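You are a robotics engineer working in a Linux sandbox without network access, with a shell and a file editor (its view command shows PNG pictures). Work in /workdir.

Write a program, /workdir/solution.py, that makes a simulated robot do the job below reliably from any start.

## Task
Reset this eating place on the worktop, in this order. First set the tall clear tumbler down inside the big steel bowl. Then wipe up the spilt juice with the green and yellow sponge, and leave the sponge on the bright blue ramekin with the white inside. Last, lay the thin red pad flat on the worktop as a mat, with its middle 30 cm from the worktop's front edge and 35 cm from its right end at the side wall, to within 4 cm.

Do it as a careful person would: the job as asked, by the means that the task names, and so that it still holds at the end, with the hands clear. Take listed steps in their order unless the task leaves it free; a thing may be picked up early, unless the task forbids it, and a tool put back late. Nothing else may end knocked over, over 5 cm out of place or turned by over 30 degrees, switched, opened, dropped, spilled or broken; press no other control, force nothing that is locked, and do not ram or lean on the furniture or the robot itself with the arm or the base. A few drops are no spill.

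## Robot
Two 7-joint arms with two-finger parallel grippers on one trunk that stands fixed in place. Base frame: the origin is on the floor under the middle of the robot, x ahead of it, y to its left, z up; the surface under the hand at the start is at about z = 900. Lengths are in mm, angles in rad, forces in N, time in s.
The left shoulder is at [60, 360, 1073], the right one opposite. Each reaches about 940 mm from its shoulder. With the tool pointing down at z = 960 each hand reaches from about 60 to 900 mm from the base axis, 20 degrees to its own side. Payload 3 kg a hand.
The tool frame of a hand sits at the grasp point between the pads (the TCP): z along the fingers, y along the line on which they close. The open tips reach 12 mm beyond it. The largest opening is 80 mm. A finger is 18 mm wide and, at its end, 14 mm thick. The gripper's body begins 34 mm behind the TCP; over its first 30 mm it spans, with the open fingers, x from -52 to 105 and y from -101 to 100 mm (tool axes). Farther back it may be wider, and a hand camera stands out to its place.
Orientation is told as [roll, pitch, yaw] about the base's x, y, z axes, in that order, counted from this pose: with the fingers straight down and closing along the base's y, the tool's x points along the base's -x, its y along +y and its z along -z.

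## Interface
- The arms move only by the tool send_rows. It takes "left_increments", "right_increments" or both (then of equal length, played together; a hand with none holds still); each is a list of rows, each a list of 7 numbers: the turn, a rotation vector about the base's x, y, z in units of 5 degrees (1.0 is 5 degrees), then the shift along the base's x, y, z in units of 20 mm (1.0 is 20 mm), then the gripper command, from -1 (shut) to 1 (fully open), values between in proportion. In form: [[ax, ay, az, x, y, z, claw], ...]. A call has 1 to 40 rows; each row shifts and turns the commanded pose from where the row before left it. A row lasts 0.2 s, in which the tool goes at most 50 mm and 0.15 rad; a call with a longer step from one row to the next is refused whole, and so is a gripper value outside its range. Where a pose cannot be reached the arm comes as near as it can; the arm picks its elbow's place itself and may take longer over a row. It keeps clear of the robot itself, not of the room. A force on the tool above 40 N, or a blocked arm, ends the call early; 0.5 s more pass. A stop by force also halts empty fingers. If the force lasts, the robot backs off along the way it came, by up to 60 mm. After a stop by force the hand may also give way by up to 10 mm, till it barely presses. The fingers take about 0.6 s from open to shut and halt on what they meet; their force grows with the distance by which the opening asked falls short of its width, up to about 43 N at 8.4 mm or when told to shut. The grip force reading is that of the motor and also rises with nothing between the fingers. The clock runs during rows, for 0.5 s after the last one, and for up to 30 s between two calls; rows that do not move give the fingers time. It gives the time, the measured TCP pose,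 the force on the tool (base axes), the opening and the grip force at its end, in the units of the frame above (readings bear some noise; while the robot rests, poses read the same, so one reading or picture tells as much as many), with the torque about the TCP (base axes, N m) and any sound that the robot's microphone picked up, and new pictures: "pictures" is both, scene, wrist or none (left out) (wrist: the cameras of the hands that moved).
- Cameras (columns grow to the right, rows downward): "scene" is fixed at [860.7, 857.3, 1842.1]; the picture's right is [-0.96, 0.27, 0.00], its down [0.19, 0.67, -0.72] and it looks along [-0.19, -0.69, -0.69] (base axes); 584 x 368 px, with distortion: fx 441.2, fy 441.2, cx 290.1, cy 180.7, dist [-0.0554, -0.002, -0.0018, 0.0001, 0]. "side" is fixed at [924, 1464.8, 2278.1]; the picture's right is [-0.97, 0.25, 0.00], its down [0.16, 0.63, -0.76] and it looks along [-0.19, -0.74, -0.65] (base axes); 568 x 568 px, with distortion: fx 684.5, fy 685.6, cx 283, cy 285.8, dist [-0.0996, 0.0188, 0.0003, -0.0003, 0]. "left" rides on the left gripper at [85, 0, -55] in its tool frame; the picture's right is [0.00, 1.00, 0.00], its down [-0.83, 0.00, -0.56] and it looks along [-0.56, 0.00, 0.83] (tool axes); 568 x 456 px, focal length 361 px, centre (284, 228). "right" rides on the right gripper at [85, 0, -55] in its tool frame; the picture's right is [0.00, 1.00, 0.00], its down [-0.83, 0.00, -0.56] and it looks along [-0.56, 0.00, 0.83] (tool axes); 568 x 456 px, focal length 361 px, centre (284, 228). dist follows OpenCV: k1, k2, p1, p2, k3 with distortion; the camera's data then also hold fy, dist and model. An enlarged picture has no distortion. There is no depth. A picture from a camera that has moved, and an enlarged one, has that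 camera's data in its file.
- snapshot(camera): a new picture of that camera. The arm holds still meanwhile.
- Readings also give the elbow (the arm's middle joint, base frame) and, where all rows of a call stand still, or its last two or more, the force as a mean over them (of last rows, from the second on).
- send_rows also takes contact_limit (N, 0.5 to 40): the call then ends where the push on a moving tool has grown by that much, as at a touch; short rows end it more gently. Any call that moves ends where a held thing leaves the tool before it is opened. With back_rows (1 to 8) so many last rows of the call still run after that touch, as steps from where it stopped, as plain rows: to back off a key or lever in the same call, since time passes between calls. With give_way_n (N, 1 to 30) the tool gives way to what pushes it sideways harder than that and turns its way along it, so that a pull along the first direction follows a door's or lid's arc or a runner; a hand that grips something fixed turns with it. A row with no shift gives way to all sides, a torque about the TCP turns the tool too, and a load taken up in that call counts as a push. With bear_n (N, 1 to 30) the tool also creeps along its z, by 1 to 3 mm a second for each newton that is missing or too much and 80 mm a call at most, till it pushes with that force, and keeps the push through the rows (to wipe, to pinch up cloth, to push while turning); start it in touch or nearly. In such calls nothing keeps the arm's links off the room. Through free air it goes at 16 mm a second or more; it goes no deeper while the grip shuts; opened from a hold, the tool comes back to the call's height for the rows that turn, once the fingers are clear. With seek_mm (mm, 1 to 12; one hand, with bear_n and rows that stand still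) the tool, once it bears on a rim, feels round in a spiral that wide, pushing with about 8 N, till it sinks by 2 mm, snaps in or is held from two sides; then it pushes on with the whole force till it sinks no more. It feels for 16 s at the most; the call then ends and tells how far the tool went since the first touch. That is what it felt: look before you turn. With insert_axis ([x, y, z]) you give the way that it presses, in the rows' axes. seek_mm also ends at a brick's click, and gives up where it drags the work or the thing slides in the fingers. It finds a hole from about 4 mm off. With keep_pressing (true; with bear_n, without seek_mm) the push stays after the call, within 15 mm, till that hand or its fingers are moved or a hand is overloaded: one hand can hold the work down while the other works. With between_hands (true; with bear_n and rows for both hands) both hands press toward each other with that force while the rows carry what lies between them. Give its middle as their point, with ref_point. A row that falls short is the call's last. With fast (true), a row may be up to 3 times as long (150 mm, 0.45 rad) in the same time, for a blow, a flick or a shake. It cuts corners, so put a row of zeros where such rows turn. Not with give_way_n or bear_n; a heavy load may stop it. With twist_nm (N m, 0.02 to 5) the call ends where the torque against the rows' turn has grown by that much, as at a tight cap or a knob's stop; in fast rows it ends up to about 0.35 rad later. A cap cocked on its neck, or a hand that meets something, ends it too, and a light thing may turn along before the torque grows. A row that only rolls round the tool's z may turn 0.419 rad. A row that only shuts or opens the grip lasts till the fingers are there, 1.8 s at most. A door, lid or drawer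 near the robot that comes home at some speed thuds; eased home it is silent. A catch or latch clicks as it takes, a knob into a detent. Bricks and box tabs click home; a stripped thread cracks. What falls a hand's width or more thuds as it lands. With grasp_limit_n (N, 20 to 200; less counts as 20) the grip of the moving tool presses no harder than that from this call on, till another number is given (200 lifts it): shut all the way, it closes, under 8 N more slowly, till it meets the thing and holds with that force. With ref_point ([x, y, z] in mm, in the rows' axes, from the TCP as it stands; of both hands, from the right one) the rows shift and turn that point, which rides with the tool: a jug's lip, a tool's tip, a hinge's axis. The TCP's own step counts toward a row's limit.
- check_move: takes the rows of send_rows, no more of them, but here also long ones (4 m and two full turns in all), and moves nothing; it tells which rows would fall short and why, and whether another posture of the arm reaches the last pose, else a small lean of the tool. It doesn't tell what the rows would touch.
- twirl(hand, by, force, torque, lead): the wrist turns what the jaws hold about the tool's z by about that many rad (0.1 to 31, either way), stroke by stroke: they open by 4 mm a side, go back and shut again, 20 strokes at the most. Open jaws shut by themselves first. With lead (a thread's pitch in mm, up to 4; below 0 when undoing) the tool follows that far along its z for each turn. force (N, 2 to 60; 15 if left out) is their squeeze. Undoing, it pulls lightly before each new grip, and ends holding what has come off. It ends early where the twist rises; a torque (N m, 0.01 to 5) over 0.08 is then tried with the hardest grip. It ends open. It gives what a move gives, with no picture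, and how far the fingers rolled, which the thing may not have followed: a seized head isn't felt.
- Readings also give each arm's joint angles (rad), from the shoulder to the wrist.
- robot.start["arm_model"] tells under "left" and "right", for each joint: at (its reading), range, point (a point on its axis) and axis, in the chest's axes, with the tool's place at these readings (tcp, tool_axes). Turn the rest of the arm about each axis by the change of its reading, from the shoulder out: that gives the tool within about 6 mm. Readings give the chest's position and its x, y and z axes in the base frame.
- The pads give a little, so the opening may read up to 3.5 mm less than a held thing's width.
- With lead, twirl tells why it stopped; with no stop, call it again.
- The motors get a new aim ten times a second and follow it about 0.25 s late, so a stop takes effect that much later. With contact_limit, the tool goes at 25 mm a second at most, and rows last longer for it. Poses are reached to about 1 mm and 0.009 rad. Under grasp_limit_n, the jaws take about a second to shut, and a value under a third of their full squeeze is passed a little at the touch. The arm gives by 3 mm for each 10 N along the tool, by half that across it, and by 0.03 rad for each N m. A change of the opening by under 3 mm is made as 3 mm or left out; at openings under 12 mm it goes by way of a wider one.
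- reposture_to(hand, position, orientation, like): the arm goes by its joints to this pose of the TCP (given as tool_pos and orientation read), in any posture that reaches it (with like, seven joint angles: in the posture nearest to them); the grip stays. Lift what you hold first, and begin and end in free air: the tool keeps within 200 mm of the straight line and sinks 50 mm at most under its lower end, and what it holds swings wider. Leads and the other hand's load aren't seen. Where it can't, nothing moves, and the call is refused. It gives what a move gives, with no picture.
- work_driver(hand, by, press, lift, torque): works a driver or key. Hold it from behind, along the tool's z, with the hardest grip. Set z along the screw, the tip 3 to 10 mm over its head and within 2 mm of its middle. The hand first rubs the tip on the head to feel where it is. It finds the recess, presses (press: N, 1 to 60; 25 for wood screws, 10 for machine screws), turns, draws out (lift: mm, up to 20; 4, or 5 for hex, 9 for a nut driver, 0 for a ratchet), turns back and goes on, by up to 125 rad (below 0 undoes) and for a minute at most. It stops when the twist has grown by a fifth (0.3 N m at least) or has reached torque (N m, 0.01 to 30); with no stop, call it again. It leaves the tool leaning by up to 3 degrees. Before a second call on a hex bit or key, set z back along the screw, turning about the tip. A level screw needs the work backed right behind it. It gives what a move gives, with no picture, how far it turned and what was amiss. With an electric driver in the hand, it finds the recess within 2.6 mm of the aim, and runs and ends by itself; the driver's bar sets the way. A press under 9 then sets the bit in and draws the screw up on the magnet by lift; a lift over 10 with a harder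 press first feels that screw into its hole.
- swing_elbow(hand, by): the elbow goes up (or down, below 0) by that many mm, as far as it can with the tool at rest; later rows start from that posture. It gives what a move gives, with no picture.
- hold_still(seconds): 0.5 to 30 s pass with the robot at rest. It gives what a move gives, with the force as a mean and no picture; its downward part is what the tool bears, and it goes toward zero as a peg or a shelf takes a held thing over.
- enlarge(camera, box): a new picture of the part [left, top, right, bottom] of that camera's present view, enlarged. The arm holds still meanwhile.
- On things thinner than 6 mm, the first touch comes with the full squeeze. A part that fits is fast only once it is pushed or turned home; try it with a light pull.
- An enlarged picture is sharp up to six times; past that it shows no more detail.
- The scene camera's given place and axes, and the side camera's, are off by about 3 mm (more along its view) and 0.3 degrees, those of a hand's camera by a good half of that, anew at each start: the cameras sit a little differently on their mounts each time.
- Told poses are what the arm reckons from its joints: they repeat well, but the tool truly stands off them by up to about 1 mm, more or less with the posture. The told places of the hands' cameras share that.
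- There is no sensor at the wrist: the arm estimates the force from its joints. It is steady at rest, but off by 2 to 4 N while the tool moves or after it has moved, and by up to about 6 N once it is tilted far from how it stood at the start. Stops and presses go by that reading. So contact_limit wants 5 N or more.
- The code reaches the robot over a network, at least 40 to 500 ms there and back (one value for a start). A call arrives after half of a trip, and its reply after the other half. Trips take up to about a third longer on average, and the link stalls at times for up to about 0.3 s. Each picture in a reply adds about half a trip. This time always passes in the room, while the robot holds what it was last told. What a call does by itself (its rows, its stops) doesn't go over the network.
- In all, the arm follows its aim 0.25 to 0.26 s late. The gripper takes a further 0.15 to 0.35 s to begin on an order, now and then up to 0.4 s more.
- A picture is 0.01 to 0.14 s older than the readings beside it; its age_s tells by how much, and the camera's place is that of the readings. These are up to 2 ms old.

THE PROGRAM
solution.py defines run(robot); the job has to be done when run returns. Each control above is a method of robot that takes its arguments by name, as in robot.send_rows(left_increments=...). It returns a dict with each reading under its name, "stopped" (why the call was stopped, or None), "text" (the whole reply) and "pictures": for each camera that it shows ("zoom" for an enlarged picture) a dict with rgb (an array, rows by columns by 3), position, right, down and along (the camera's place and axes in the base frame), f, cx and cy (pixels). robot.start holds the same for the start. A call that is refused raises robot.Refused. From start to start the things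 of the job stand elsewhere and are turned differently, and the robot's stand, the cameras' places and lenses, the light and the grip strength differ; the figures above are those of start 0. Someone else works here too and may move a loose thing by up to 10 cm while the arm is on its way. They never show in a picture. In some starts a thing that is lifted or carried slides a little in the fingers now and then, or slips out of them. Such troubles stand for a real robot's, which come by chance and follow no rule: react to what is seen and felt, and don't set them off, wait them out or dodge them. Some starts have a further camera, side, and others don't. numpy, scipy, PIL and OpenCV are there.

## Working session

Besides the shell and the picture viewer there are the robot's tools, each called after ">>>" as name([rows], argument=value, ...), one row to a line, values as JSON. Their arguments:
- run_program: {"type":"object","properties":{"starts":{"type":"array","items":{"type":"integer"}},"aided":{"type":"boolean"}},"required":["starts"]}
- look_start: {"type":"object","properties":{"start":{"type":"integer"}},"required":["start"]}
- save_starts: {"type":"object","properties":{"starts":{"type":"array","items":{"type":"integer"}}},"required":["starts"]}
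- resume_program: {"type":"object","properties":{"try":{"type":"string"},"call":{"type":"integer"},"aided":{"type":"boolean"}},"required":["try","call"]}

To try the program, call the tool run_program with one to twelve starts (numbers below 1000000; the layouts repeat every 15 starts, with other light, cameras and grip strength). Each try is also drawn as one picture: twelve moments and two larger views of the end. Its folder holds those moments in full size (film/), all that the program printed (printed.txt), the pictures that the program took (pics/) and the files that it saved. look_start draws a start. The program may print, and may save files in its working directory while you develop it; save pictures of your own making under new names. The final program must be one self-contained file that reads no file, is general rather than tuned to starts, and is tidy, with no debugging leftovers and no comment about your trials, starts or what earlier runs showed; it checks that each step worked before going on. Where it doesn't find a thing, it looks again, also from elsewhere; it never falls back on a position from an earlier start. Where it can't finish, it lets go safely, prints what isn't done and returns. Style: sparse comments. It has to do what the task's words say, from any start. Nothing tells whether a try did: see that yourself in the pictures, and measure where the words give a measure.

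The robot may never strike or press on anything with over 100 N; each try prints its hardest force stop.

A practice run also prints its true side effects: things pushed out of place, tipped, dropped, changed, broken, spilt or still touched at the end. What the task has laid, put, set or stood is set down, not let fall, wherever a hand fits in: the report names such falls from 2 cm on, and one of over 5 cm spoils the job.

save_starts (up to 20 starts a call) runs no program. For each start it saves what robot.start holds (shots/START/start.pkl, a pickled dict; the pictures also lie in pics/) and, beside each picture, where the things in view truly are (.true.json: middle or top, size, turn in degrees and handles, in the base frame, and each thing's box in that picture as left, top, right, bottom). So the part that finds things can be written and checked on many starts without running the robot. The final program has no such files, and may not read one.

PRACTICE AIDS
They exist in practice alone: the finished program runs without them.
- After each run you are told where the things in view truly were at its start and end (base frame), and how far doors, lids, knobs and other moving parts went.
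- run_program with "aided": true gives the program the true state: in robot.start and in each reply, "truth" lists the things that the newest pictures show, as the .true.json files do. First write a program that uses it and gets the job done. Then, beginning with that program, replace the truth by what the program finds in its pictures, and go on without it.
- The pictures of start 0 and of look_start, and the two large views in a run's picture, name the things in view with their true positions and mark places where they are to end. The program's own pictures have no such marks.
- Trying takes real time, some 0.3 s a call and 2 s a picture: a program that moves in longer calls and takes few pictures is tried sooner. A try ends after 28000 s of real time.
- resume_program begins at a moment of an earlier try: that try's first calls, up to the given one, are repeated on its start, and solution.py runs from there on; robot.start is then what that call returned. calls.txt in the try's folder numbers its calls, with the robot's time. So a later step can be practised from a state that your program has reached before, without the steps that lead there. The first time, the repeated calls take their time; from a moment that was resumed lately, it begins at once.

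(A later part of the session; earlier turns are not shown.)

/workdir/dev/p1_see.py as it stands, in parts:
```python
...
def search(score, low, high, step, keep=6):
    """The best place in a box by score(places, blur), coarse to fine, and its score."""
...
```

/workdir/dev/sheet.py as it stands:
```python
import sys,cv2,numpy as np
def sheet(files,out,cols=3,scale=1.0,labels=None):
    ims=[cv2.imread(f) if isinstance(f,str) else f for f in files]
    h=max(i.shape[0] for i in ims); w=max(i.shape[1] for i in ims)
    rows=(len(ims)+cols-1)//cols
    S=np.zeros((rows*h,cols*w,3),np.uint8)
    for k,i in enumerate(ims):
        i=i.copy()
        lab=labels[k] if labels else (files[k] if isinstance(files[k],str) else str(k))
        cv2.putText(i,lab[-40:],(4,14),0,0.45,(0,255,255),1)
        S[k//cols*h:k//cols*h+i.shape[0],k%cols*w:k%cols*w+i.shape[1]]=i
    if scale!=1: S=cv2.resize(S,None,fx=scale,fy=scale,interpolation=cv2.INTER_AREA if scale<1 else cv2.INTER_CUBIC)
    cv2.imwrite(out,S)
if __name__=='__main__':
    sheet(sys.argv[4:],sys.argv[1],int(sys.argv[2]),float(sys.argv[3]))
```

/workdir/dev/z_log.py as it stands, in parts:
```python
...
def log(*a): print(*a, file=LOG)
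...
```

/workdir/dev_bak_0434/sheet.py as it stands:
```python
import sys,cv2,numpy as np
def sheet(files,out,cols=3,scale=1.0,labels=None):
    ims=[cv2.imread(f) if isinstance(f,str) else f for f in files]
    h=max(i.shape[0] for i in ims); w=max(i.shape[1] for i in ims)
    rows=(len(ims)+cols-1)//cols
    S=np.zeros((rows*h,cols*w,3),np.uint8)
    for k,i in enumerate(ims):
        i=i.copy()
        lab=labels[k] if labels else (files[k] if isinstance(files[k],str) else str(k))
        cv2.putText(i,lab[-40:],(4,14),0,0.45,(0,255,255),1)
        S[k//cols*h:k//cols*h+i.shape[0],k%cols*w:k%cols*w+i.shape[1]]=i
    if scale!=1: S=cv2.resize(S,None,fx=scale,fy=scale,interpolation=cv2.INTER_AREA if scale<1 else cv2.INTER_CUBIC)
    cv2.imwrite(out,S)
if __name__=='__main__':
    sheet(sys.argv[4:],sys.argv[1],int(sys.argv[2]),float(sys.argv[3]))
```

>>> run_program(starts=[150,151,152,153,157,158,159,160,161,162,163,164], aided=true)

```text
start 150: the program ran to its end; ended at 185 s after 123 calls; force stops 0; side effects: none; picture: runs/026_start150/film.png
truly, at the start (base frame, mm): cut glass tumbler middle [756.0, -277.0, 959.0], turned 153.0 degrees; steel mixing bowl middle [508.0, 276.0, 953.0], turned -77.0 degrees; sponge middle [571.0, 74.0, 916.0]; ramekin middle [700.0, 20.0, 923.0], turned -90.0 degrees; scouring pad middle [537.0, -334.0, 905.0], turned 161.0 degrees; right end of the worktop top [965.0, -320.0, 900.0], turned -90.0 degrees; oil bottle cap middle [820.0, 285.0, 1113.0], turned -80.0 degrees; yellow egg separator middle [720.0, 138.0, 944.0], turned -115.0 degrees; clean floral bowl middle [730.0, 160.0, 928.0], turned -90.0 degrees; salt pot middle [700.0, 285.0, 920.0], turned -90.0 degrees; oil bottle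 middle [820.0, 285.0, 1009.0], turned -80.0 degrees; lemon juice jug middle [715.0, 395.0, 940.0], turned 110.0 degrees
truly, at the end (base frame, mm): cut glass tumbler middle [508.0, 276.0, 962.0], turned -157.0 degrees; steel mixing bowl middle [508.0, 276.0, 953.0], turned -77.0 degrees; sponge middle [706.0, 16.0, 962.0]; ramekin middle [700.0, 20.0, 923.0], turned -90.0 degrees; scouring pad middle [705.0, -200.0, 905.0], turned 161.0 degrees; right end of the worktop top [965.0, -320.0, 900.0], turned -90.0 degrees
truly, parts that move: dial turns from 0 (shut) to 355 (open) degrees: 0 at the start, 0 to 0 on the way, 0 at the end; kitchen scale tare button slides from 0 (shut) to 2 (open) mm: -0 at the start, -0 to -0 on the way, -0 at the end
All done.

start 151: the program ran to its end; ended at 223 s after 124 calls; force stops 0; side effects: none; picture: runs/026_start151/film.png
truly, at the start (base frame, mm): cut glass tumbler middle [729.0, -216.0, 959.0], turned -50.0 degrees; steel mixing bowl middle [530.0, 170.0, 953.0], turned -90.0 degrees; sponge middle [577.0, -6.0, 916.0]; ramekin middle [700.0, 20.0, 923.0], turned -90.0 degrees; scouring pad middle [460.0, -332.0, 905.0], turned 54.0 degrees; right end of the worktop top [965.0, -320.0, 900.0], turned -90.0 degrees; oil bottle cap middle [820.0, 285.0, 1113.0], turned -80.0 degrees; yellow egg separator middle [720.0, 138.0, 944.0], turned -115.0 degrees; clean floral bowl middle [730.0, 160.0, 928.0], turned -90.0 degrees; salt pot middle [700.0, 285.0, 920.0], turned -90.0 degrees; oil bottle middle [820.0, 285.0, 1009.0], turned -80.0 degrees; lemon juice jug middle [715.0, 395.0, 940.0], turned 110.0 degrees
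truly, at the end (base frame, mm): cut glass tumbler middle [533.0, 170.0, 962.0], turned -10.0 degrees; steel mixing bowl middle [530.0, 170.0, 953.0], turned -90.0 degrees; sponge middle [701.0, 14.0, 962.0]; ramekin middle [700.0, 20.0, 923.0], turned -90.0 degrees; scouring pad middle [701.0, -193.0, 905.0], turned 54.0 degrees; right end of the worktop top [965.0, -320.0, 900.0], turned -90.0 degrees
truly, parts that move: dial turns from 0 (shut) to 355 (open) degrees: 0 at the start, 0 to 0 on the way, 0 at the end; kitchen scale tare button slides from 0 (shut) to 2 (open) mm: -0 at the start, -0 to -0 on the way, -0 at the end
All done.

start 152: the program ran to its end; ended at 203 s after 123 calls; force stops 0; side effects: none; picture: runs/026_start152/film.png
truly, at the start (base frame, mm): cut glass tumbler middle [898.0, -296.0, 959.0], turned -146.0 degrees; steel mixing bowl middle [541.0, 168.0, 953.0], turned 94.0 degrees; sponge middle [534.0, -37.0, 916.0]; ramekin middle [750.0, 20.0, 923.0], turned -90.0 degrees; scouring pad middle [714.0, -360.0, 905.0], turned -113.0 degrees; right end of the worktop top [1015.0, -320.0, 900.0], turned -90.0 degrees; oil bottle cap middle [870.0, 285.0, 1113.0], turned -80.0 degrees; yellow egg separator middle [770.0, 138.0, 944.0], turned -115.0 degrees; clean floral bowl middle [780.0, 160.0, 928.0], turned -90.0 degrees
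truly, at the end (base frame, mm): cut glass tumbler middle [538.0, 165.0, 962.0], turned -105.0 degrees; steel mixing bowl middle [541.0, 168.0, 953.0], turned 94.0 degrees; sponge middle [752.0, 14.0, 962.0]; ramekin middle [750.0, 20.0, 923.0], turned -90.0 degrees; scouring pad middle [751.0, -202.0, 905.0], turned -114.0 degrees; right end of the worktop top [1015.0, -320.0, 900.0], turned -90.0 degrees
truly, parts that move: dial turns from 0 (shut) to 355 (open) degrees: 0 at the start, 0 to 0 on the way, 0 at the end; kitchen scale tare button slides from 0 (shut) to 2 (open) mm: -0 at the start, -0 to -0 on the way, -0 at the end
All done.

start 153: the program ran to its end; ended at 192 s after 123 calls; force stops 0; side effects: none; picture: runs/026_start153/film.png
truly, at the start (base frame, mm): cut glass tumbler middle [764.0, -226.0, 959.0], turned -38.0 degrees; steel mixing bowl middle [504.0, 157.0, 953.0], turned -179.0 degrees; sponge middle [461.0, -49.0, 916.0]; ramekin middle [733.0, -39.0, 923.0], turned -170.0 degrees; scouring pad middle [606.0, -412.0, 905.0], turned -128.0 degrees; right end of the worktop top [965.0, -320.0, 900.0], turned -90.0 degrees; yellow egg separator middle [720.0, 138.0, 944.0], turned -115.0 degrees; oil bottle cap middle [820.0, 285.0, 1113.0], turned -80.0 degrees; clean floral bowl middle [730.0, 160.0, 928.0], turned -90.0 degrees; salt pot middle [700.0, 285.0, 920.0], turned -90.0 degrees
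truly, at the end (base frame, mm): cut glass tumbler middle [500.0, 153.0, 962.0], turned 0.0 degrees; steel mixing bowl middle [504.0, 157.0, 953.0], turned -179.0 degrees; sponge middle [735.0, -35.0, 962.0]; ramekin middle [733.0, -39.0, 923.0], turned -170.0 degrees; scouring pad middle [695.0, -195.0, 905.0], turned -129.0 degrees; right end of the worktop top [965.0, -320.0, 900.0], turned -90.0 degrees
truly, parts that move: dial turns from 0 (shut) to 355 (open) degrees: 0 at the start, 0 to 0 on the way, 0 at the end; kitchen scale tare button slides from 0 (shut) to 2 (open) mm: -0 at the start, -0 to -0 on the way, -0 at the end
All done.

start 157: the program ran to its end; ended at 205 s after 131 calls; force stops 0; side effects: none; picture: runs/026_start157/film.png
truly, at the start (base frame, mm): cut glass tumbler middle [826.0, -238.0, 959.0], turned 76.0 degrees; steel mixing bowl middle [580.0, 170.0, 953.0], turned -90.0 degrees; sponge middle [541.0, -8.0, 916.0]; ramekin middle [849.0, -34.0, 923.0], turned -88.0 degrees; scouring pad middle [520.0, -264.0, 905.0], turned 66.0 degrees; right end of the worktop top [1015.0, -320.0, 900.0], turned -90.0 degrees; oil bottle cap middle [870.0, 285.0, 1113.0], turned -80.0 degrees; yellow egg separator middle [770.0, 138.0, 944.0], turned -115.0 degrees; salt pot middle [750.0, 285.0, 920.0], turned -90.0 degrees; clean floral bowl middle [780.0, 160.0, 928.0], turned -90.0 degrees; oil bottle middle [870.0, 285.0, 1009.0], turned -80.0 degrees; lemon juice jug middle [765.0, 395.0, 940.0], turned 110.0 degrees
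truly, at the end (base frame, mm): cut glass tumbler middle [578.0, 169.0, 962.0], turned 113.0 degrees; steel mixing bowl middle [580.0, 170.0, 953.0], turned -90.0 degrees; sponge middle [849.0, -34.0, 962.0]; ramekin middle [849.0, -34.0, 923.0], turned -88.0 degrees; scouring pad middle [741.0, -199.0, 905.0], turned 67.0 degrees; right end of the worktop top [1015.0, -320.0, 900.0], turned -90.0 degrees
truly, parts that move: dial turns from 0 (shut) to 355 (open) degrees: 0 at the start, 0 to 0 on the way, 0 at the end; kitchen scale tare button slides from 0 (shut) to 2 (open) mm: -0 at the start, -0 to -0 on the way, -0 at the end
All done.

start 158: the program ran to its end; ended at 480 s after 228 calls; force stops 0; side effects: glass was dropped, not set down; sponge was laid on the spill, not wiped over it; cut glass tumbler was let fall 11 cm into its place; picture: runs/026_start158/film.png
truly, at the start (base frame, mm): cut glass tumbler middle [811.0, -203.0, 959.0], turned -128.0 degrees; steel mixing bowl middle [530.0, 170.0, 953.0], turned -90.0 degrees; sponge middle [535.0, 6.0, 916.0]; ramekin middle [700.0, 20.0, 923.0], turned -90.0 degrees; scouring pad middle [484.0, -248.0, 905.0], turned 3.0 degrees; right end of the worktop top [965.0, -320.0, 900.0], turned -90.0 degrees; oil bottle cap middle [820.0, 285.0, 1113.0], turned -80.0 degrees; yellow egg separator middle [720.0, 138.0, 944.0], turned -115.0 degrees; clean floral bowl middle [730.0, 160.0, 928.0], turned -90.0 degrees; salt pot middle [700.0, 285.0, 920.0], turned -90.0 degrees; oil bottle middle [820.0, 285.0, 1009.0], turned -80.0 degrees; lemon juice jug middle [715.0, 395.0, 940.0], turned 110.0 degrees
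truly, at the end (base frame, mm): cut glass tumbler middle [783.0, -93.0, 932.0], turned -163.0 degrees; steel mixing bowl middle [530.0, 170.0, 953.0], turned -90.0 degrees; sponge middle [535.0, 6.0, 916.0]; ramekin middle [700.0, 20.0, 923.0], turned -90.0 degrees; scouring pad middle [484.0, -248.0, 905.0], turned 3.0 degrees; right end of the worktop top [965.0, -320.0, 900.0], turned -90.0 degrees
truly, parts that move: dial turns from 0 (shut) to 355 (open) degrees: 0 at the start, 0 to 0 on the way, 0 at the end; kitchen scale tare button slides from 0 (shut) to 2 (open) mm: -0 at the start, -0 to -0 on the way, -0 at the end
set the tumbler in the bowl: stopped in row 6 (right hand): the held thing left the tool; the commanded pose is now the measured one
set the tumbler in the bowl: the hand came up empty
set the tumbler in the bowl: the hand came up empty
set the tumbler in the bowl: the tumbler is nowhere to be seen
set the tumbler in the bowl: the hand came up empty
Not done: set the tumbler in the bowl; wipe up the juice; leave the sponge on the ramekin; lay the pad in its place

start 159: the program ran to its end; ended at 184 s after 124 calls; force stops 0; side effects: none; picture: runs/026_start159/film.png
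truly, at the start (base frame, mm): cut glass tumbler middle [803.0, -354.0, 959.0], turned 80.0 degrees; steel mixing bowl middle [503.0, 247.0, 953.0], turned 164.0 degrees; sponge middle [455.0, -89.0, 916.0]; ramekin middle [700.0, -30.0, 923.0], turned -90.0 degrees; scouring pad middle [467.0, -474.0, 905.0], turned -49.0 degrees; right end of the worktop top [965.0, -370.0, 900.0], turned -90.0 degrees; yellow egg separator middle [720.0, 88.0, 944.0], turned -115.0 degrees; oil bottle cap middle [820.0, 235.0, 1113.0], turned -80.0 degrees; clean floral bowl middle [730.0, 110.0, 928.0], turned -90.0 degrees
truly, at the end (base frame, mm): cut glass tumbler middle [499.0, 245.0, 962.0], turned 134.0 degrees; steel mixing bowl middle [503.0, 247.0, 953.0], turned 164.0 degrees; sponge middle [701.0, -33.0, 962.0]; ramekin middle [700.0, -30.0, 923.0], turned -90.0 degrees; scouring pad middle [696.0, -249.0, 905.0], turned -49.0 degrees; right end of the worktop top [965.0, -370.0, 900.0], turned -90.0 degrees
truly, parts that move: dial turns from 0 (shut) to 355 (open) degrees: 0 at the start, 0 to 0 on the way, 0 at the end; kitchen scale tare button slides from 0 (shut) to 2 (open) mm: -0 at the start, -0 to -0 on the way, -0 at the end
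All done.

start 160: the program ran to its end; ended at 278 s after 138 calls; force stops 0; side effects: glass was dropped, not set down; sponge was laid on the spill, not wiped over it; picture: runs/026_start160/film.png
truly, at the start (base frame, mm): cut glass tumbler middle [778.0, -183.0, 959.0], turned -123.0 degrees; steel mixing bowl middle [562.0, 175.0, 953.0], turned -90.0 degrees; sponge middle [571.0, -15.0, 916.0]; ramekin middle [750.0, 20.0, 923.0], turned -90.0 degrees; scouring pad middle [555.0, -437.0, 905.0], turned -32.0 degrees; right end of the worktop top [1015.0, -320.0, 900.0], turned -90.0 degrees; yellow egg separator middle [770.0, 138.0, 944.0], turned -115.0 degrees; clean floral bowl middle [780.0, 160.0, 928.0], turned -90.0 degrees; oil bottle cap middle [870.0, 285.0, 1113.0], turned -80.0 degrees; salt pot middle [750.0, 285.0, 920.0], turned -90.0 degrees
truly, at the end (base frame, mm): cut glass tumbler middle [634.0, -129.0, 932.0], turned 30.0 degrees; steel mixing bowl middle [562.0, 175.0, 953.0], turned -90.0 degrees; sponge middle [571.0, -15.0, 916.0]; ramekin middle [749.0, 28.0, 923.0], turned -92.0 degrees; scouring pad middle [555.0, -437.0, 905.0], turned -32.0 degrees; right end of the worktop top [1015.0, -320.0, 900.0], turned -90.0 degrees
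truly, parts that move: dial turns from 0 (shut) to 355 (open) degrees: 0 at the start, 0 to 0 on the way, 0 at the end; kitchen scale tare button slides from 0 (shut) to 2 (open) mm: -0 at the start, -0 to -0 on the way, -0 at the end
set the tumbler in the bowl: stopped in row 7 (right hand): the held thing left the tool; the commanded pose is now the measured one
set the tumbler in the bowl: the tumbler is nowhere to be seen
set the tumbler in the bowl: the tumbler is nowhere to be seen
set the tumbler in the bowl: the tumbler is nowhere to be seen
set the tumbler in the bowl: the tumbler is nowhere to be seen
Not done: set the tumbler in the bowl; wipe up the juice; leave the sponge on the ramekin; lay the pad in its place

start 161: the program ran to its end; ended at 184 s after 119 calls; force stops 0; side effects: none; picture: runs/026_start161/film.png
truly, at the start (base frame, mm): cut glass tumbler middle [889.0, -309.0, 959.0], turned -7.0 degrees; steel mixing bowl middle [615.0, 205.0, 953.0], turned 83.0 degrees; sponge middle [553.0, -23.0, 916.0]; ramekin middle [801.0, -28.0, 923.0], turned -127.0 degrees; scouring pad middle [641.0, -410.0, 905.0], turned -43.0 degrees; right end of the worktop top [1065.0, -320.0, 900.0], turned -90.0 degrees; oil bottle cap middle [920.0, 285.0, 1113.0], turned -80.0 degrees
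truly, at the end (base frame, mm): cut glass tumbler middle [614.0, 201.0, 962.0], turned 35.0 degrees; steel mixing bowl middle [615.0, 205.0, 953.0], turned 83.0 degrees; sponge middle [801.0, -25.0, 962.0]; ramekin middle [801.0, -28.0, 923.0], turned -127.0 degrees; scouring pad middle [798.0, -194.0, 905.0], turned -43.0 degrees; right end of the worktop top [1065.0, -320.0, 900.0], turned -90.0 degrees
truly, parts that move: dial turns from 0 (shut) to 355 (open) degrees: 0 at the start, 0 to 0 on the way, 0 at the end; kitchen scale tare button slides from 0 (shut) to 2 (open) mm: -0 at the start, -0 to -0 on the way, -0 at the end
All done.

start 162: the program ran to its end; ended at 193 s after 123 calls; force stops 0; side effects: none; picture: runs/026_start162/film.png
truly, at the start (base frame, mm): cut glass tumbler middle [796.0, -183.0, 959.0], turned 41.0 degrees; steel mixing bowl middle [492.0, 163.0, 953.0], turned 10.0 degrees; sponge middle [497.0, -56.0, 916.0]; ramekin middle [700.0, 20.0, 923.0], turned -90.0 degrees; scouring pad middle [512.0, -352.0, 905.0], turned -26.0 degrees; right end of the worktop top [965.0, -320.0, 900.0], turned -90.0 degrees; yellow egg separator middle [720.0, 138.0, 944.0], turned -115.0 degrees; oil bottle cap middle [820.0, 285.0, 1113.0], turned -80.0 degrees; clean floral bowl middle [730.0, 160.0, 928.0], turned -90.0 degrees; salt pot middle [700.0, 285.0, 920.0], turned -90.0 degrees
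truly, at the end (base frame, mm): cut glass tumbler middle [492.0, 160.0, 962.0], turned 75.0 degrees; steel mixing bowl middle [492.0, 163.0, 953.0], turned 10.0 degrees; sponge middle [700.0, 16.0, 962.0]; ramekin middle [700.0, 20.0, 923.0], turned -90.0 degrees; scouring pad middle [699.0, -200.0, 905.0], turned -26.0 degrees; right end of the worktop top [965.0, -320.0, 900.0], turned -90.0 degrees
truly, parts that move: dial turns from 0 (shut) to 355 (open) degrees: 0 at the start, 0 to 0 on the way, 0 at the end; kitchen scale tare button slides from 0 (shut) to 2 (open) mm: -0 at the start, -0 to -0 on the way, -0 at the end
All done.

start 163: the program ran to its end; ended at 223 s after 145 calls; force stops 0; side effects: none; picture: runs/026_start163/film.png
truly, at the start (base frame, mm): cut glass tumbler middle [871.0, -304.0, 959.0], turned 154.0 degrees; steel mixing bowl middle [593.0, 193.0, 953.0], turned -8.0 degrees; sponge middle [590.0, -37.0, 916.0]; ramekin middle [925.0, -25.0, 923.0], turned 177.0 degrees; scouring pad middle [601.0, -296.0, 905.0], turned -3.0 degrees; right end of the worktop top [1065.0, -320.0, 900.0], turned -90.0 degrees; yellow egg separator middle [820.0, 138.0, 944.0], turned -115.0 degrees; oil bottle cap middle [920.0, 285.0, 1113.0], turned -80.0 degrees; clean floral bowl middle [830.0, 160.0, 928.0], turned -90.0 degrees; salt pot middle [800.0, 285.0, 920.0], turned -90.0 degrees
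truly, at the end (base frame, mm): cut glass tumbler middle [592.0, 192.0, 962.0], turned -162.0 degrees; steel mixing bowl middle [593.0, 193.0, 953.0], turned -8.0 degrees; sponge middle [926.0, -22.0, 962.0]; ramekin middle [925.0, -25.0, 923.0], turned 177.0 degrees; scouring pad middle [797.0, -199.0, 905.0], turned -2.0 degrees; right end of the worktop top [1065.0, -320.0, 900.0], turned -90.0 degrees
truly, parts that move: dial turns from 0 (shut) to 355 (open) degrees: 0 at the start, 0 to 0 on the way, 0 at the end; kitchen scale tare button slides from 0 (shut) to 2 (open) mm: -0 at the start, -0 to -0 on the way, -0 at the end
All done.

start 164: the program ran to its end; ended at 267 s after 149 calls; force stops 0; side effects: none; picture: runs/026_start164/film.png
truly, at the start (base frame, mm): cut glass tumbler middle [959.0, -193.0, 959.0], turned -116.0 degrees; steel mixing bowl middle [598.0, 156.0, 953.0], turned 4.0 degrees; sponge middle [587.0, -32.0, 916.0]; ramekin middle [791.0, -42.0, 923.0], turned 90.0 degrees; scouring pad middle [816.0, -328.0, 905.0], turned 12.0 degrees; right end of the worktop top [1065.0, -320.0, 900.0], turned -90.0 degrees; yellow egg separator middle [820.0, 138.0, 944.0], turned -115.0 degrees; oil bottle cap middle [920.0, 285.0, 1113.0], turned -80.0 degrees; clean floral bowl middle [830.0, 160.0, 928.0], turned -90.0 degrees
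truly, at the end (base frame, mm): cut glass tumbler middle [596.0, 150.0, 962.0], turned -84.0 degrees; steel mixing bowl middle [598.0, 156.0, 953.0], turned 4.0 degrees; sponge middle [790.0, -40.0, 962.0]; ramekin middle [791.0, -42.0, 923.0], turned 90.0 degrees; scouring pad middle [805.0, -193.0, 905.0], turned 13.0 degrees; right end of the worktop top [1065.0, -320.0, 900.0], turned -90.0 degrees
truly, parts that move: dial turns from 0 (shut) to 355 (open) degrees: 0 at the start, 0 to 0 on the way, 0 at the end; kitchen scale tare button slides from 0 (shut) to 2 (open) mm: -0 at the start, -0 to -0 on the way, -0 at the end
set the tumbler in the bowl: stopped in row 3 (right hand): the held thing left the tool; the commanded pose is now the measured one
All done.
```

```bash
cd /workdir; for s in 158 160; do sed -n '/== set the tumbler/,/^!!/p' runs/026_start$s/log.txt | sed -n '1,/^!!/p' | tail -19 | cut -c1-215; echo; done; sed -n '/== set the tumbler/,/^!!/p' runs/026_start164/log.txt | sed -n '1,/^!!/p' | tail -9 | cut -c1-215
```

```text
 16 t=29.9 repo right [762.9, -210.1, 1155.6] el [216.0, -332.0, 1359.1] q3 0.091 
 17 t=32.6 r rows 9 {} [769.8, -211.8, 1105.7] [   0.   35. -168.] F [0.0, -0.9, -0.8] w 80.0 gf 0.0 el [224.0, -339.8, 1355.0] q3 0.187  
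 18 t=33.9 r rows 1 {} [769.9, -212.9, 1062.4] [  -0.   35. -168.] F [0.9, -1.6, -0.3] w 80.0 gf 0.1 el [238.1, -339.9, 1346.0] q3 0.183  
 19 picture v05
      look ('tumbler',) tumbler[-0.1 -0.4] 1.1s
 20 t=37.1 r rows 3 {} [783.9, -209.0, 1042.9] [   0.   35. -168.] F [0.6, -0.6, -1.1] w 80.0 gf 0.0 el [256.0, -336.9, 1334.1] q3 0.162  
 21 t=40.4 r rows 12 {'contact_limit': 7} [808.9, -204.3, 1006.5] [   0.   35. -168.] F [0.4, -0.3, 0.2] w 80.0 gf 0.1 el [285.1, -327.9, 1307.9] q3 0.103  
 22 picture v06
      look ('tumbler',) tumbler[-2.1  0.3] 1.0s
 23 t=43.6 r rows 1 {'grasp_limit_n': 30} [809.1, -204.1, 1006.1] [  -0.   35. -169.] F [0.8, -1.6, -0.1] w 69.0 gf 27.9 el [284.9, -328.8, 1307.2] q3 0.113  
 24 still F [1.2, -1.4, 0.1] M [0.1, 0.07, 0.03] w 69.0 gf 27.9
 25 t=46.5 r rows 3 {} [808.9, -204.1, 1035.7] [  -0.   35. -169.] F [1.6, -1.6, -3.1] w 69.0 gf 28.1 el [274.9, -330.9, 1317.1] q3 0.133  
      truth moved cut glass tumbler [811.0, -203.0, 959.0] -> [811.0, -203.0, 989.0] tilt 0
 26 still F [-0.1, -0.8, -2.1] M [0.02, -0.19, -0.19] w 69.0 gf 27.3
 27 check 11 every row is in reach
      choose 4 (0, array([ 528.5,  167.3, 1010.3,   23.2,   26.2,  228.4]), 80.0, None, 'gap', np.float64(95.8)) 0.0s
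 28 t=50.5 r rows 9 {} [799.7, -191.3, 1145.2] [  -0.   35. -168.] F [2.8, -1.7, -1.0] w 41.9 gf 0.1 el [242.0, -334.1, 1343.1] q3 0.19 stopped in row 6 (right hand): the held thing left the tool; the commanded pose
      truth moved cut glass tumbler [811.0, -203.0, 989.0] -> [783.0, -93.0, 932.0] tilt 87
!! stopped in row 6 (right hand): the held thing left the tool; the commanded pose is now the measured one

 17 t=32.6 r rows 9 {} [735.6, -194.1, 1104.9] [   0.   35. -166.] F [-0.6, -0.9, -1.4] w 79.9 gf 0.0 el [197.9, -335.1, 1368.0] q3 0.155  
 18 t=34.5 r rows 1 {} [736.6, -195.3, 1063.1] [   0.   35. -166.] F [-1.3, 2.7, -0.5] w 79.9 gf 0.1 el [213.1, -328.9, 1360.1] q3 0.084  
 19 picture v05
      look ('tumbler',) ramekin[-2.5 -0.2] tumbler[0.6 1.3] 1.1s
 20 t=37.7 r rows 3 {} [751.0, -187.9, 1043.1] [   0.   35. -166.] F [-0.2, -1.4, -1.0] w 79.9 gf 0.1 el [232.0, -325.1, 1347.9] q3 0.077  
 21 t=41.8 r rows 12 {'contact_limit': 7} [776.8, -181.2, 1006.2] [   0.   35. -166.] F [0.4, -0.9, -0.4] w 79.9 gf 0.0 el [265.0, -317.9, 1323.9] q3 0.07  
 22 picture v06
      look ('tumbler',) tumbler[-1.4  2.3] 1.0s
 23 t=45.3 r rows 1 {'grasp_limit_n': 30} [776.9, -181.3, 1006.2] [   0.   35. -166.] F [0.6, -0.8, -0.3] w 68.8 gf 28.2 el [264.9, -319.0, 1324.1] q3 0.072  
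 24 still F [0.7, -0.9, -0.3] M [0.01, -0.01, 0.31] w 68.8 gf 27.9
 25 t=48.4 r rows 4 {} [776.3, -181.3, 1036.1] [   0.   35. -166.] F [-2.1, -0.6, -2.9] w 68.8 gf 27.5 el [254.1, -322.0, 1332.9] q3 0.089  
      truth moved cut glass tumbler [778.0, -182.0, 959.0] -> [777.0, -182.0, 989.0] tilt 1
 26 still F [-2.2, -0.4, -3.1] M [-0.01, -0.32, 0.14] w 68.8 gf 28.0
 27 check 10 every row is in reach
      choose 4 (0, array([ 558.8,  172. , 1010.3,   23.9,   25.5,  226.8]), 80.0, None, 'gap', np.float64(84.5)) 0.0s
 28 t=52.5 r rows 9 {} [749.3, -138.8, 1144.6] [  -0.   35. -162.] F [0.4, -0.5, -0.9] w 0.0 gf 21.5 el [209.1, -323.1, 1360.9] q3 0.175 stopped in row 7 (right hand): the held thing left the tool; the commanded pos
      truth moved cut glass tumbler [777.0, -182.0, 989.0] -> [719.0, -91.0, 932.0] tilt 86
      truth moved ramekin [750.0, 20.0, 923.0] -> [749.0, 28.0, 923.0] tilt 0
!! stopped in row 7 (right hand): the held thing left the tool; the commanded pose is now the measured one

 22 t=37.6 r rows 3 {} [924.9, -200.9, 1038.0] [   0.   45. -169.] F [-0.9, -1.8, 1.2] w 79.9 gf 0.2 el [351.2, -330.9, 1219.0] q3 0.187  
 23 t=40.8 r rows 12 {'contact_limit': 7} [956.0, -195.1, 1005.4] [  -0.   45. -170.] F [-0.7, -1.4, 0.7] w 79.9 gf 0.0 el [374.0, -320.9, 1155.1] q3 0.201  
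 24 picture v06
      look ('tumbler',) tumbler[-0.  -1.5] 1.0s
 25 t=44.5 r rows 1 {'grasp_limit_n': 30} [955.9, -194.9, 1005.6] [  -0.   45. -169.] F [-0.5, -1.1, 0.4] w 67.5 gf 26.2 el [374.0, -320.9, 1155.1] q3 0.199  
 26 still F [-0.6, -1.2, 0.2] M [-0.36, 0.02, 0.07] w 67.5 gf 25.9
 27 t=47.5 r rows 3 {} [955.7, -194.5, 1035.4] [  -0.   45. -170.] F [0.0, -1.0, 0.1] w 55.6 gf 0.1 el [370.8, -321.0, 1166.0] q3 0.213 stopped in row 3 (right hand): the held thing left the tool; the commanded pose
      truth moved cut glass tumbler [959.0, -194.0, 959.0] -> [960.0, -197.0, 959.0] tilt 0
!! stopped in row 3 (right hand): the held thing left the tool; the commanded pose is now the measured one
```

View /workdir/runs/026_start160/film.png

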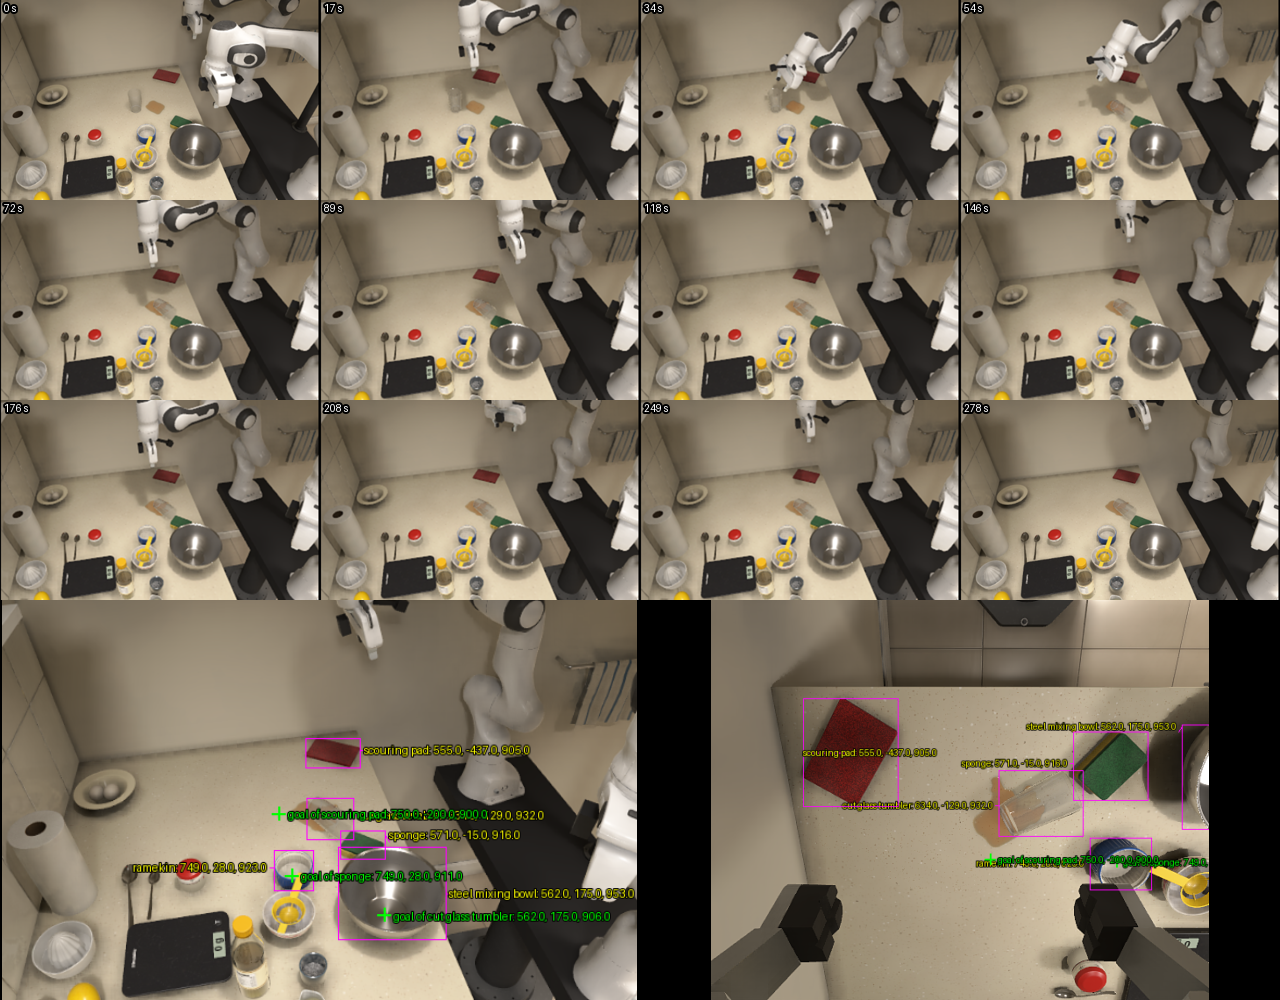

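```bash
cd /workdir; python3 - <<'E'
import glob,re,numpy as np
for f in sorted(glob.glob('/workdir/runs/02[0-6]_start*/log.txt')):
    L=[l for l in open(f).read().split('\n') if 'truth moved' not in l]
    for i,l in enumerate(L):
        if 'grasp_limit_n' in l:
            ws=[]
            for m in L[i:i+14]:
                g=re.search(r' w ([\d.]+) gf ([\d.]+)',m)
                if g: ws.append(g.group(1)+('!' if 'left the tool' in m else ''))
                if '!!' in m: break
            lean=re.search(r'\] \[\s*(\S+)\s+(\S+)',l).group(2)
            print(f[14:26],lean,re.search(r'gf ([\d.]+)',l).group(1),' '.join(ws[:9]))
E
grep -n -i "slip\|slid" runs/026_start158/calls.txt | head
```

```text
021_start105 35. 21.2 69.0 69.0 69.0 69.0 69.0 69.0 69.0
021_start106 35. 24.8 69.1 69.1 69.1 69.1 69.1 69.1 69.1 69.1
021_start107 35. 24.2 67.9 67.9 67.9 67.9 67.9 67.9 67.9
021_start108 35. 29.0 67.7 67.7 67.7 67.7 67.7 67.7 67.7
021_start109 35. 28.5 69.0 69.0 69.0 69.0 68.0 68.0 68.0 68.0
021_start110 35. 27.9 69.4 69.4 69.4 69.4 69.4 69.4 69.4 69.4
021_start111 35. 26.8 68.8 68.8 68.8 68.8 68.8 68.8 68.8 68.8
021_start112 35. 26.9 68.9 68.9 68.9 68.9 68.9 68.9 68.9 68.9
021_start113 35. 26.5 68.9 68.9 68.9 68.9 68.9 68.9 68.9 68.9
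021_start114 35. 27.7 67.8 67.8 67.8 67.8 67.8 67.8 67.8 67.8
021_start115 35. 30.0 68.6 68.6 68.6 68.6 68.6 67.9 67.9
021_start116 35. 30.1 68.9 68.9 56.8!
021_start116 35. 30.3 68.2 68.2 67.5 67.5 67.5 67.5 67.5 67.5
022_start117 35. 33.0 67.5 67.5 67.5 67.5 67.5 67.5 67.5 67.5
022_start118 35. 22.0 68.0 68.0 68.0 68.0 68.0 68.0 68.0
022_start120 35. 29.3 68.8 68.8 60.8!
022_start120 35. 29.6 67.6 67.6 67.6 67.6 67.6 67.6 67.6 67.6
022_start121 35. 24.9 69.0 69.0 69.0 69.0 69.0 69.0 69.0 69.0
022_start122 35. 27.8 67.9 67.9 67.9 67.9 67.9 67.9 67.4
022_start123 35. 30.1 68.0 68.0 68.0 68.0 67.7 67.7 67.7
022_start124 35. 25.9 69.3 69.3 69.3 69.3 69.3 69.3 69.3
022_start125 35. 27.0 68.0 68.0 68.0 68.0 68.0 68.0 68.0 68.0
022_start126 35. 28.4 69.2 69.2 69.2 69.2 69.2 69.2 69.2 69.2
022_start129 35. 31.1 67.9 67.9 67.9 67.9 67.9 67.9 67.9 67.9
022_start130 35. 33.1 68.8 68.8 68.8 68.8 68.0 67.5 67.5 67.5
023_start131 35. 28.4 69.0 69.0 69.0 69.0 68.4 67.6 67.6
023_start132 35. 28.0 67.6 67.6 67.6 67.6 67.6 67.6 67.6 67.6
023_start133 35. 30.6 68.0 68.0 68.0 68.0 68.0 68.0 68.0
023_start134 45. 30.0 67.7 67.7 67.7 67.7 67.7 67.7 67.7 67.7
023_start135 35. 26.0 68.6 68.6 68.6 68.6 68.6 68.6 68.6 68.6
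023_start136 35. 26.4 68.5 68.5 68.5 68.5 68.5 68.5 68.5 68.5
023_start137 35. 27.7 68.2 68.2 68.2 68.2 68.2 68.2 68.2
023_start138 35. 19.6 67.6 67.6 67.6 67.6 0.0!
023_start138 35. 20.4 67.6 67.6 67.6 67.6 67.6 67.6 67.6 67.6
023_start139 35. 26.7 69.0 69.0 69.0 69.0 69.0 69.0 68.9
023_start144 35. 25.7 67.8 67.8 67.8 67.8 67.8 67.8 67.8 67.8
023_start145 35. 21.9 68.7 68.7 68.7 68.7 68.7 68.7 68.7 68.7
023_start149 45. 27.7 68.0 68.0 67.8 67.8 67.8 67.8 67.8 67.8
026_start150 35. 32.6 68.7 68.7 68.7 68.7 68.7 68.4 68.4 68.4
026_start151 35. 26.9 69.0 69.0 69.0 69.0 69.0 69.0 68.7 68.7
026_start152 35. 27.5 67.8 67.8 67.8 67.8 67.8 67.7 67.7 67.5
026_start153 35. 30.3 67.8 67.8 67.8 67.8 67.5 67.5 67.5
026_start157 35. 22.1 69.0 69.0 69.0 69.0 69.0 69.0 69.0 69.0
026_start158 35. 27.9 69.0 69.0 69.0 69.0 41.9!
026_start158 35. 25.1 0.0 0.0 0.0 0.0
026_start158 35. 27.4 0.0 0.0 0.0 0.0
026_start158 35. 23.3 0.0 0.0 0.0 0.0
026_start159 35. 27.9 67.9 67.9 67.9 67.9 67.9 67.9 67.7 67.7
026_start160 35. 28.2 68.8 68.8 68.8 68.8 0.0!
026_start161 35. 26.1 69.0 69.0 69.0 69.0 69.0 69.0 69.0
026_start162 35. 24.7 67.4 67.4 67.4 67.4 67.4 67.4 67.4 67.4
026_start163 35. 26.6 67.9 67.9 67.9 67.9 67.9 67.9 67.5
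026_start164 45. 26.2 67.5 67.5 55.6!
026_start164 45. 26.2 67.5 67.5 67.5 67.5 67.5 67.5 67.5 67.5
```

```bash
cd /workdir; sed -n '/== set the tumbler/,/== wipe/p' runs/023_start138/log.txt | sed -n '/grasp_limit/,$p' | head -14 | cut -c1-215; echo;  sed -n '/== set the tumbler/,/== wipe/p' runs/023_start131/log.txt | sed -n '/grasp_limit/,$p' | head -22 | cut -c1-215; grep -h -B3 -A2 "left the tool" runs/01[4-9]_start*/log.txt | grep -E "tumbler \[|left the tool" | grep -v '!!' | cut -c1-170 | head -50
```

```text
 23 t=40.2 r rows 1 {'grasp_limit_n': 30} [761.0, -226.6, 1006.2] [   0.   35. -169.] F [0.5, -0.4, 0.6] w 67.6 gf 19.6 el [249.0, -328.0, 1337.0] q3 0.033  
 24 still F [0.6, -0.5, 0.6] M [0.08, 0.12, -0.03] w 67.6 gf 20.0
 25 t=43.1 r rows 4 {} [760.7, -226.8, 1036.6] [   0.   35. -169.] F [1.1, 1.0, -1.8] w 67.6 gf 19.7 el [236.9, -330.9, 1346.1] q3 0.047  
      truth moved cut glass tumbler [764.0, -226.0, 959.0] -> [764.0, -226.0, 989.0] tilt 0
 26 still F [1.1, 1.0, -1.5] M [-0.16, 0.04, -0.28] w 67.6 gf 20.3
 27 check 11 every row is in reach
      choose 4 (0, array([ 504.5,  156.9, 1010.3,   22.8,   26.5,  229.3]), 80.0, None, 'gap', np.float64(119.3)) 0.0s
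 28 t=45.9 r rows 9 {} [760.7, -227.1, 1109.2] [   0.   35. -169.] F [0.2, 0.4, 0.7] w 0.0 gf 15.9 el [211.0, -336.0, 1361.9] q3 0.073 stopped in row 4 (right hand): the held thing left the tool; the commanded pose 
      truth moved cut glass tumbler [764.0, -226.0, 989.0] -> [764.0, -224.0, 960.0] tilt 0
!! stopped in row 4 (right hand): the held thing left the tool; the commanded pose is now the measured one
 29 still F [0.7, 1.2, 1.0] M [-0.12, 0.15, -0.05] w 0.0 gf 15.7
 30 t=48.7 r rows 1 {} [761.1, -227.3, 1108.7] [   0.   35. -169.] F [0.7, 1.2, 0.9] w 79.8 gf 0.2 el [210.8, -336.0, 1361.1] q3 0.075  
 31 t=49.8 r rows 2 {} [760.5, -227.0, 1145.4] [   0.   35. -169.] F [1.5, 0.9, 1.4] w 79.8 gf 0.0 el [201.0, -338.1, 1366.9] q3 0.082  
 32 t=52.4 r rows 9 {} [709.7, -233.7, 1186.4] [-17.  18. 148.] F [1.5, 0.9, 0.3] w 79.8 gf 0.1 el [162.9, -341.1, 1381.9] q3 0.042  

 22 t=41.4 r rows 1 {'grasp_limit_n': 30} [886.1, -307.4, 1005.0] [  -0.   35. -177.] F [-1.6, -0.1, -0.2] w 69.0 gf 28.4 el [329.0, -363.9, 1258.2] q3 0.157  
 23 still F [-1.6, -0.2, -0.2] M [0.32, 0.12, 0.02] w 69.0 gf 29.2
 24 t=44.4 r rows 4 {} [886.5, -307.7, 1035.2] [  -0.   35. -177.] F [-1.6, 0.1, -2.0] w 69.0 gf 28.6 el [322.0, -360.9, 1268.0] q3 0.138  
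      truth moved cut glass tumbler [889.0, -308.0, 960.0] -> [889.0, -308.0, 990.0] tilt 1
 25 still F [-0.6, 0.4, -2.4] M [0.29, 0.14, 0.02] w 69.0 gf 29.1
 26 check 12 every row is in reach
      choose 4 (0, array([ 613.4,  202. , 1010.3,   24.6,   24.9,  225.4]), 80.0, None, 'gap', np.float64(119.3)) 0.0s
 27 t=48.7 r rows 9 {} [833.5, -210.2, 1145.5] [   0.   34. -169.] F [-1.2, 1.3, -3.0] w 68.4 gf 26.5 el [271.9, -341.1, 1320.9] q3 0.243  
      truth moved cut glass tumbler [889.0, -308.0, 989.0] -> [838.0, -209.0, 1099.0] tilt 1
 28 t=49.9 repo right [833.3, -210.2, 1145.4] el [269.1, -329.0, 1321.9] q3 0.105 
 29 t=52.5 r rows 9 {} [717.9, 7.6, 1144.9] [  -0.   33. -151.] F [-0.8, -1.4, -3.4] w 67.6 gf 23.7 el [229.1, -290.1, 1344.2] q3 0.267  
      truth moved cut glass tumbler [838.0, -209.0, 1099.0] -> [722.0, 11.0, 1098.0] tilt 2
 30 t=54.0 repo right [718.1, 7.7, 1144.7] el [222.2, -277.9, 1344.1] q3 0.096 
 31 t=56.6 r rows 9 {} [613.5, 202.2, 1144.7] [   0.   35. -134.] F [-1.4, 0.0, -3.1] w 67.6 gf 24.0 el [222.0, -224.9, 1322.0] q3 0.229  
      truth moved cut glass tumbler [723.0, 11.0, 1098.0] -> [618.0, 207.0, 1098.0] tilt 0
 32 t=57.8 repo right [613.8, 201.9, 1144.7] el [216.0, -219.1, 1323.1] q3 0.138 
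 33 picture v07
      look ('bowl',) bowl[-3.7 -1.3] 0.6s
 34 t=61.0 r rows 6 {} [609.3, 202.4, 1054.9] [   0.   35. -134.] F [-1.5, 0.5, -3.4] w 67.6 gf 24.1 el [226.0, -206.0, 1307.8] q3 0.094  
      truth moved cut glass tumbler [619.0, 207.0, 1098.0] -> [614.0, 208.0, 1009.0] tilt 0
 35 picture v08l
      confirm bowl [ 5.  -5.7] 0.52
 47 t=96.7 r rows 1 {} [553.2, -22.7, 923.4] [ -0. -15.  72.] F [-0.9, 0.3, -0.7] w 36.9 gf 8.4 el [206.9, -282.9, 1355.1] stopped in row 1 (right hand): the held thing l
 46 t=74.0 r rows 1 {} [462.8, -49.1, 923.0] [   0.   30. -158.] F [2.4, -0.9, 0.8] w 40.5 gf 7.3 el [168.2, -330.2, 1380.1] stopped in row 1 (right hand): the held thing
 59 t=99.4 r rows 1 {} [485.0, -79.3, 923.0] [ 0. -0.  2.] F [-0.2, 0.6, 1.8] w 38.5 gf 8.0 el [160.1, -300.8, 1378.1] stopped in row 1 (right hand): the held thing left 
 46 t=84.6 r rows 1 {} [541.6, -6.2, 924.0] [ -0. -15. 104.] F [-0.7, 0.2, 2.3] w 32.0 gf 10.5 el [218.0, -284.2, 1348.9] stopped in row 1 (right hand): the held thing le
 80 t=150.3 r rows 1 {} [670.3, -214.9, 923.5] [ 0. 30. 13.] F [0.0, -0.3, 2.5] w 37.1 gf 8.3 el [329.1, -306.1, 1250.0] stopped in row 1 (right hand): the held thing lef
 52 t=80.9 r rows 1 {} [533.8, -38.0, 927.2] [  0. -15.  80.] F [0.0, 1.0, 2.0] w 37.8 gf 7.4 el [182.0, -275.9, 1364.0] q3 -0.052 stopped in row 1 (right hand): the held
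 49 t=72.9 r rows 1 {} [587.0, -79.3, 927.5] [   1.   30. -139.] F [0.4, -1.1, 3.2] w 36.7 gf 7.6 el [221.1, -329.2, 1354.8] q3 0.525 stopped in row 1 (right hand): the h
 54 t=104.3 r rows 1 {} [583.5, -21.6, 927.0] [  0. -15. 141.] F [-0.1, 1.3, 3.8] w 39.8 gf 6.2 el [239.8, -254.1, 1323.9] q3 -0.03 stopped in row 1 (right hand): the hel
 50 t=79.5 r rows 1 {} [463.7, -50.2, 928.8] [   0.   30. -158.] F [1.8, -0.2, 1.7] w 40.2 gf 7.1 el [151.8, -312.8, 1383.0] q3 0.244 stopped in row 1 (right hand): the h
101 t=150.0 r rows 4 {} [756.0, -221.8, 957.2] [  -0.   45. -169.] F [-2.8, -0.5, 2.3] w 39.5 gf 4.9 el [276.1, -318.0, 1313.9] q3 -0.033 stopped in row 4 (right hand): t
 51 t=99.3 r rows 1 {} [574.9, -2.9, 925.4] [ -0.  -0. 103.] F [0.1, -0.6, 0.5] w 36.0 gf 8.1 el [215.9, -235.2, 1331.1] q3 -0.127 stopped in row 1 (right hand): the held
 54 t=87.5 r rows 1 {} [602.5, -92.7, 925.2] [-0.  0. 82.] F [-0.1, 0.4, 3.0] w 27.5 gf 13.8 el [224.0, -275.1, 1342.1] q3 -0.037 stopped in row 1 (right hand): the held 
 55 t=97.3 r rows 1 {} [591.4, -37.9, 925.1] [-0.  0. 51.] F [-1.0, 0.0, 3.7] w 33.3 gf 9.9 el [227.0, -257.1, 1334.0] q3 -0.017 stopped in row 1 (right hand): the held t
 98 t=174.4 r rows 1 {} [756.6, -221.0, 930.8] [   0.   45. -169.] F [-2.3, 0.6, 3.9] w 33.0 gf 7.1 el [288.9, -309.9, 1301.1] q3 -0.093 stopped in row 1 (right hand): th
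133 t=233.1 r rows 1 {} [720.6, -158.1, 925.0] [   0.    0. -165.] F [-0.7, -0.5, 4.6] w 27.5 gf 13.7 el [296.9, -302.0, 1291.0] q3 0.113 stopped in row 1 (right hand): t
157 t=272.0 r rows 1 {} [719.9, -158.1, 924.9] [   0.    0. -163.] F [-1.0, 0.2, 2.0] w 33.7 gf 9.6 el [298.1, -308.1, 1290.1] q3 0.162 stopped in row 1 (right hand): the
182 t=313.0 r rows 1 {} [719.9, -157.7, 926.0] [  -0.    0. -163.] F [-0.4, -1.0, 3.0] w 33.7 gf 9.9 el [295.0, -300.2, 1291.8] q3 0.091 stopped in row 1 (right hand): th
206 t=352.7 r rows 1 {} [720.3, -158.8, 925.5] [   0.    0. -163.] F [-1.4, 0.8, 4.6] w 27.5 gf 13.5 el [296.1, -302.1, 1290.9] q3 0.112 stopped in row 1 (right hand): th
```

```bash
cd /workdir; python3 dev/sheet.py /tmp/s.png 3 0.9 runs/026_start158/v06.png runs/026_start160/v06.png runs/026_start161/v07.png runs/026_start161/v08.png runs/026_start162/v07.png runs/026_start162/v08.png
```

```text
[ WARN:0@0.022] global loadsave.cpp:275 findDecoder imread_('runs/026_start161/v08.png'): can't open/read file: check file path/integrity
Traceback (most recent call last):
  File "/workdir/dev/sheet.py", line 15, in <module>
    sheet(sys.argv[4:],sys.argv[1],int(sys.argv[2]),float(sys.argv[3]))
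    ~~~~~^^^^^^^^^^^^^^^^^^^^^^^^^^^^^^^^^^^^^^^^^^^^^^^^^^^^^^^^^^^^^^
  File "/workdir/dev/sheet.py", line 4, in sheet
    h=max(i.shape[0] for i in ims); w=max(i.shape[1] for i in ims)
  File "/workdir/dev/sheet.py", line 4, in <genexpr>
    h=max(i.shape[0] for i in ims); w=max(i.shape[1] for i in ims)
          ^^^^^^^
AttributeError: 'NoneType' object has no attribute 'shape'
```

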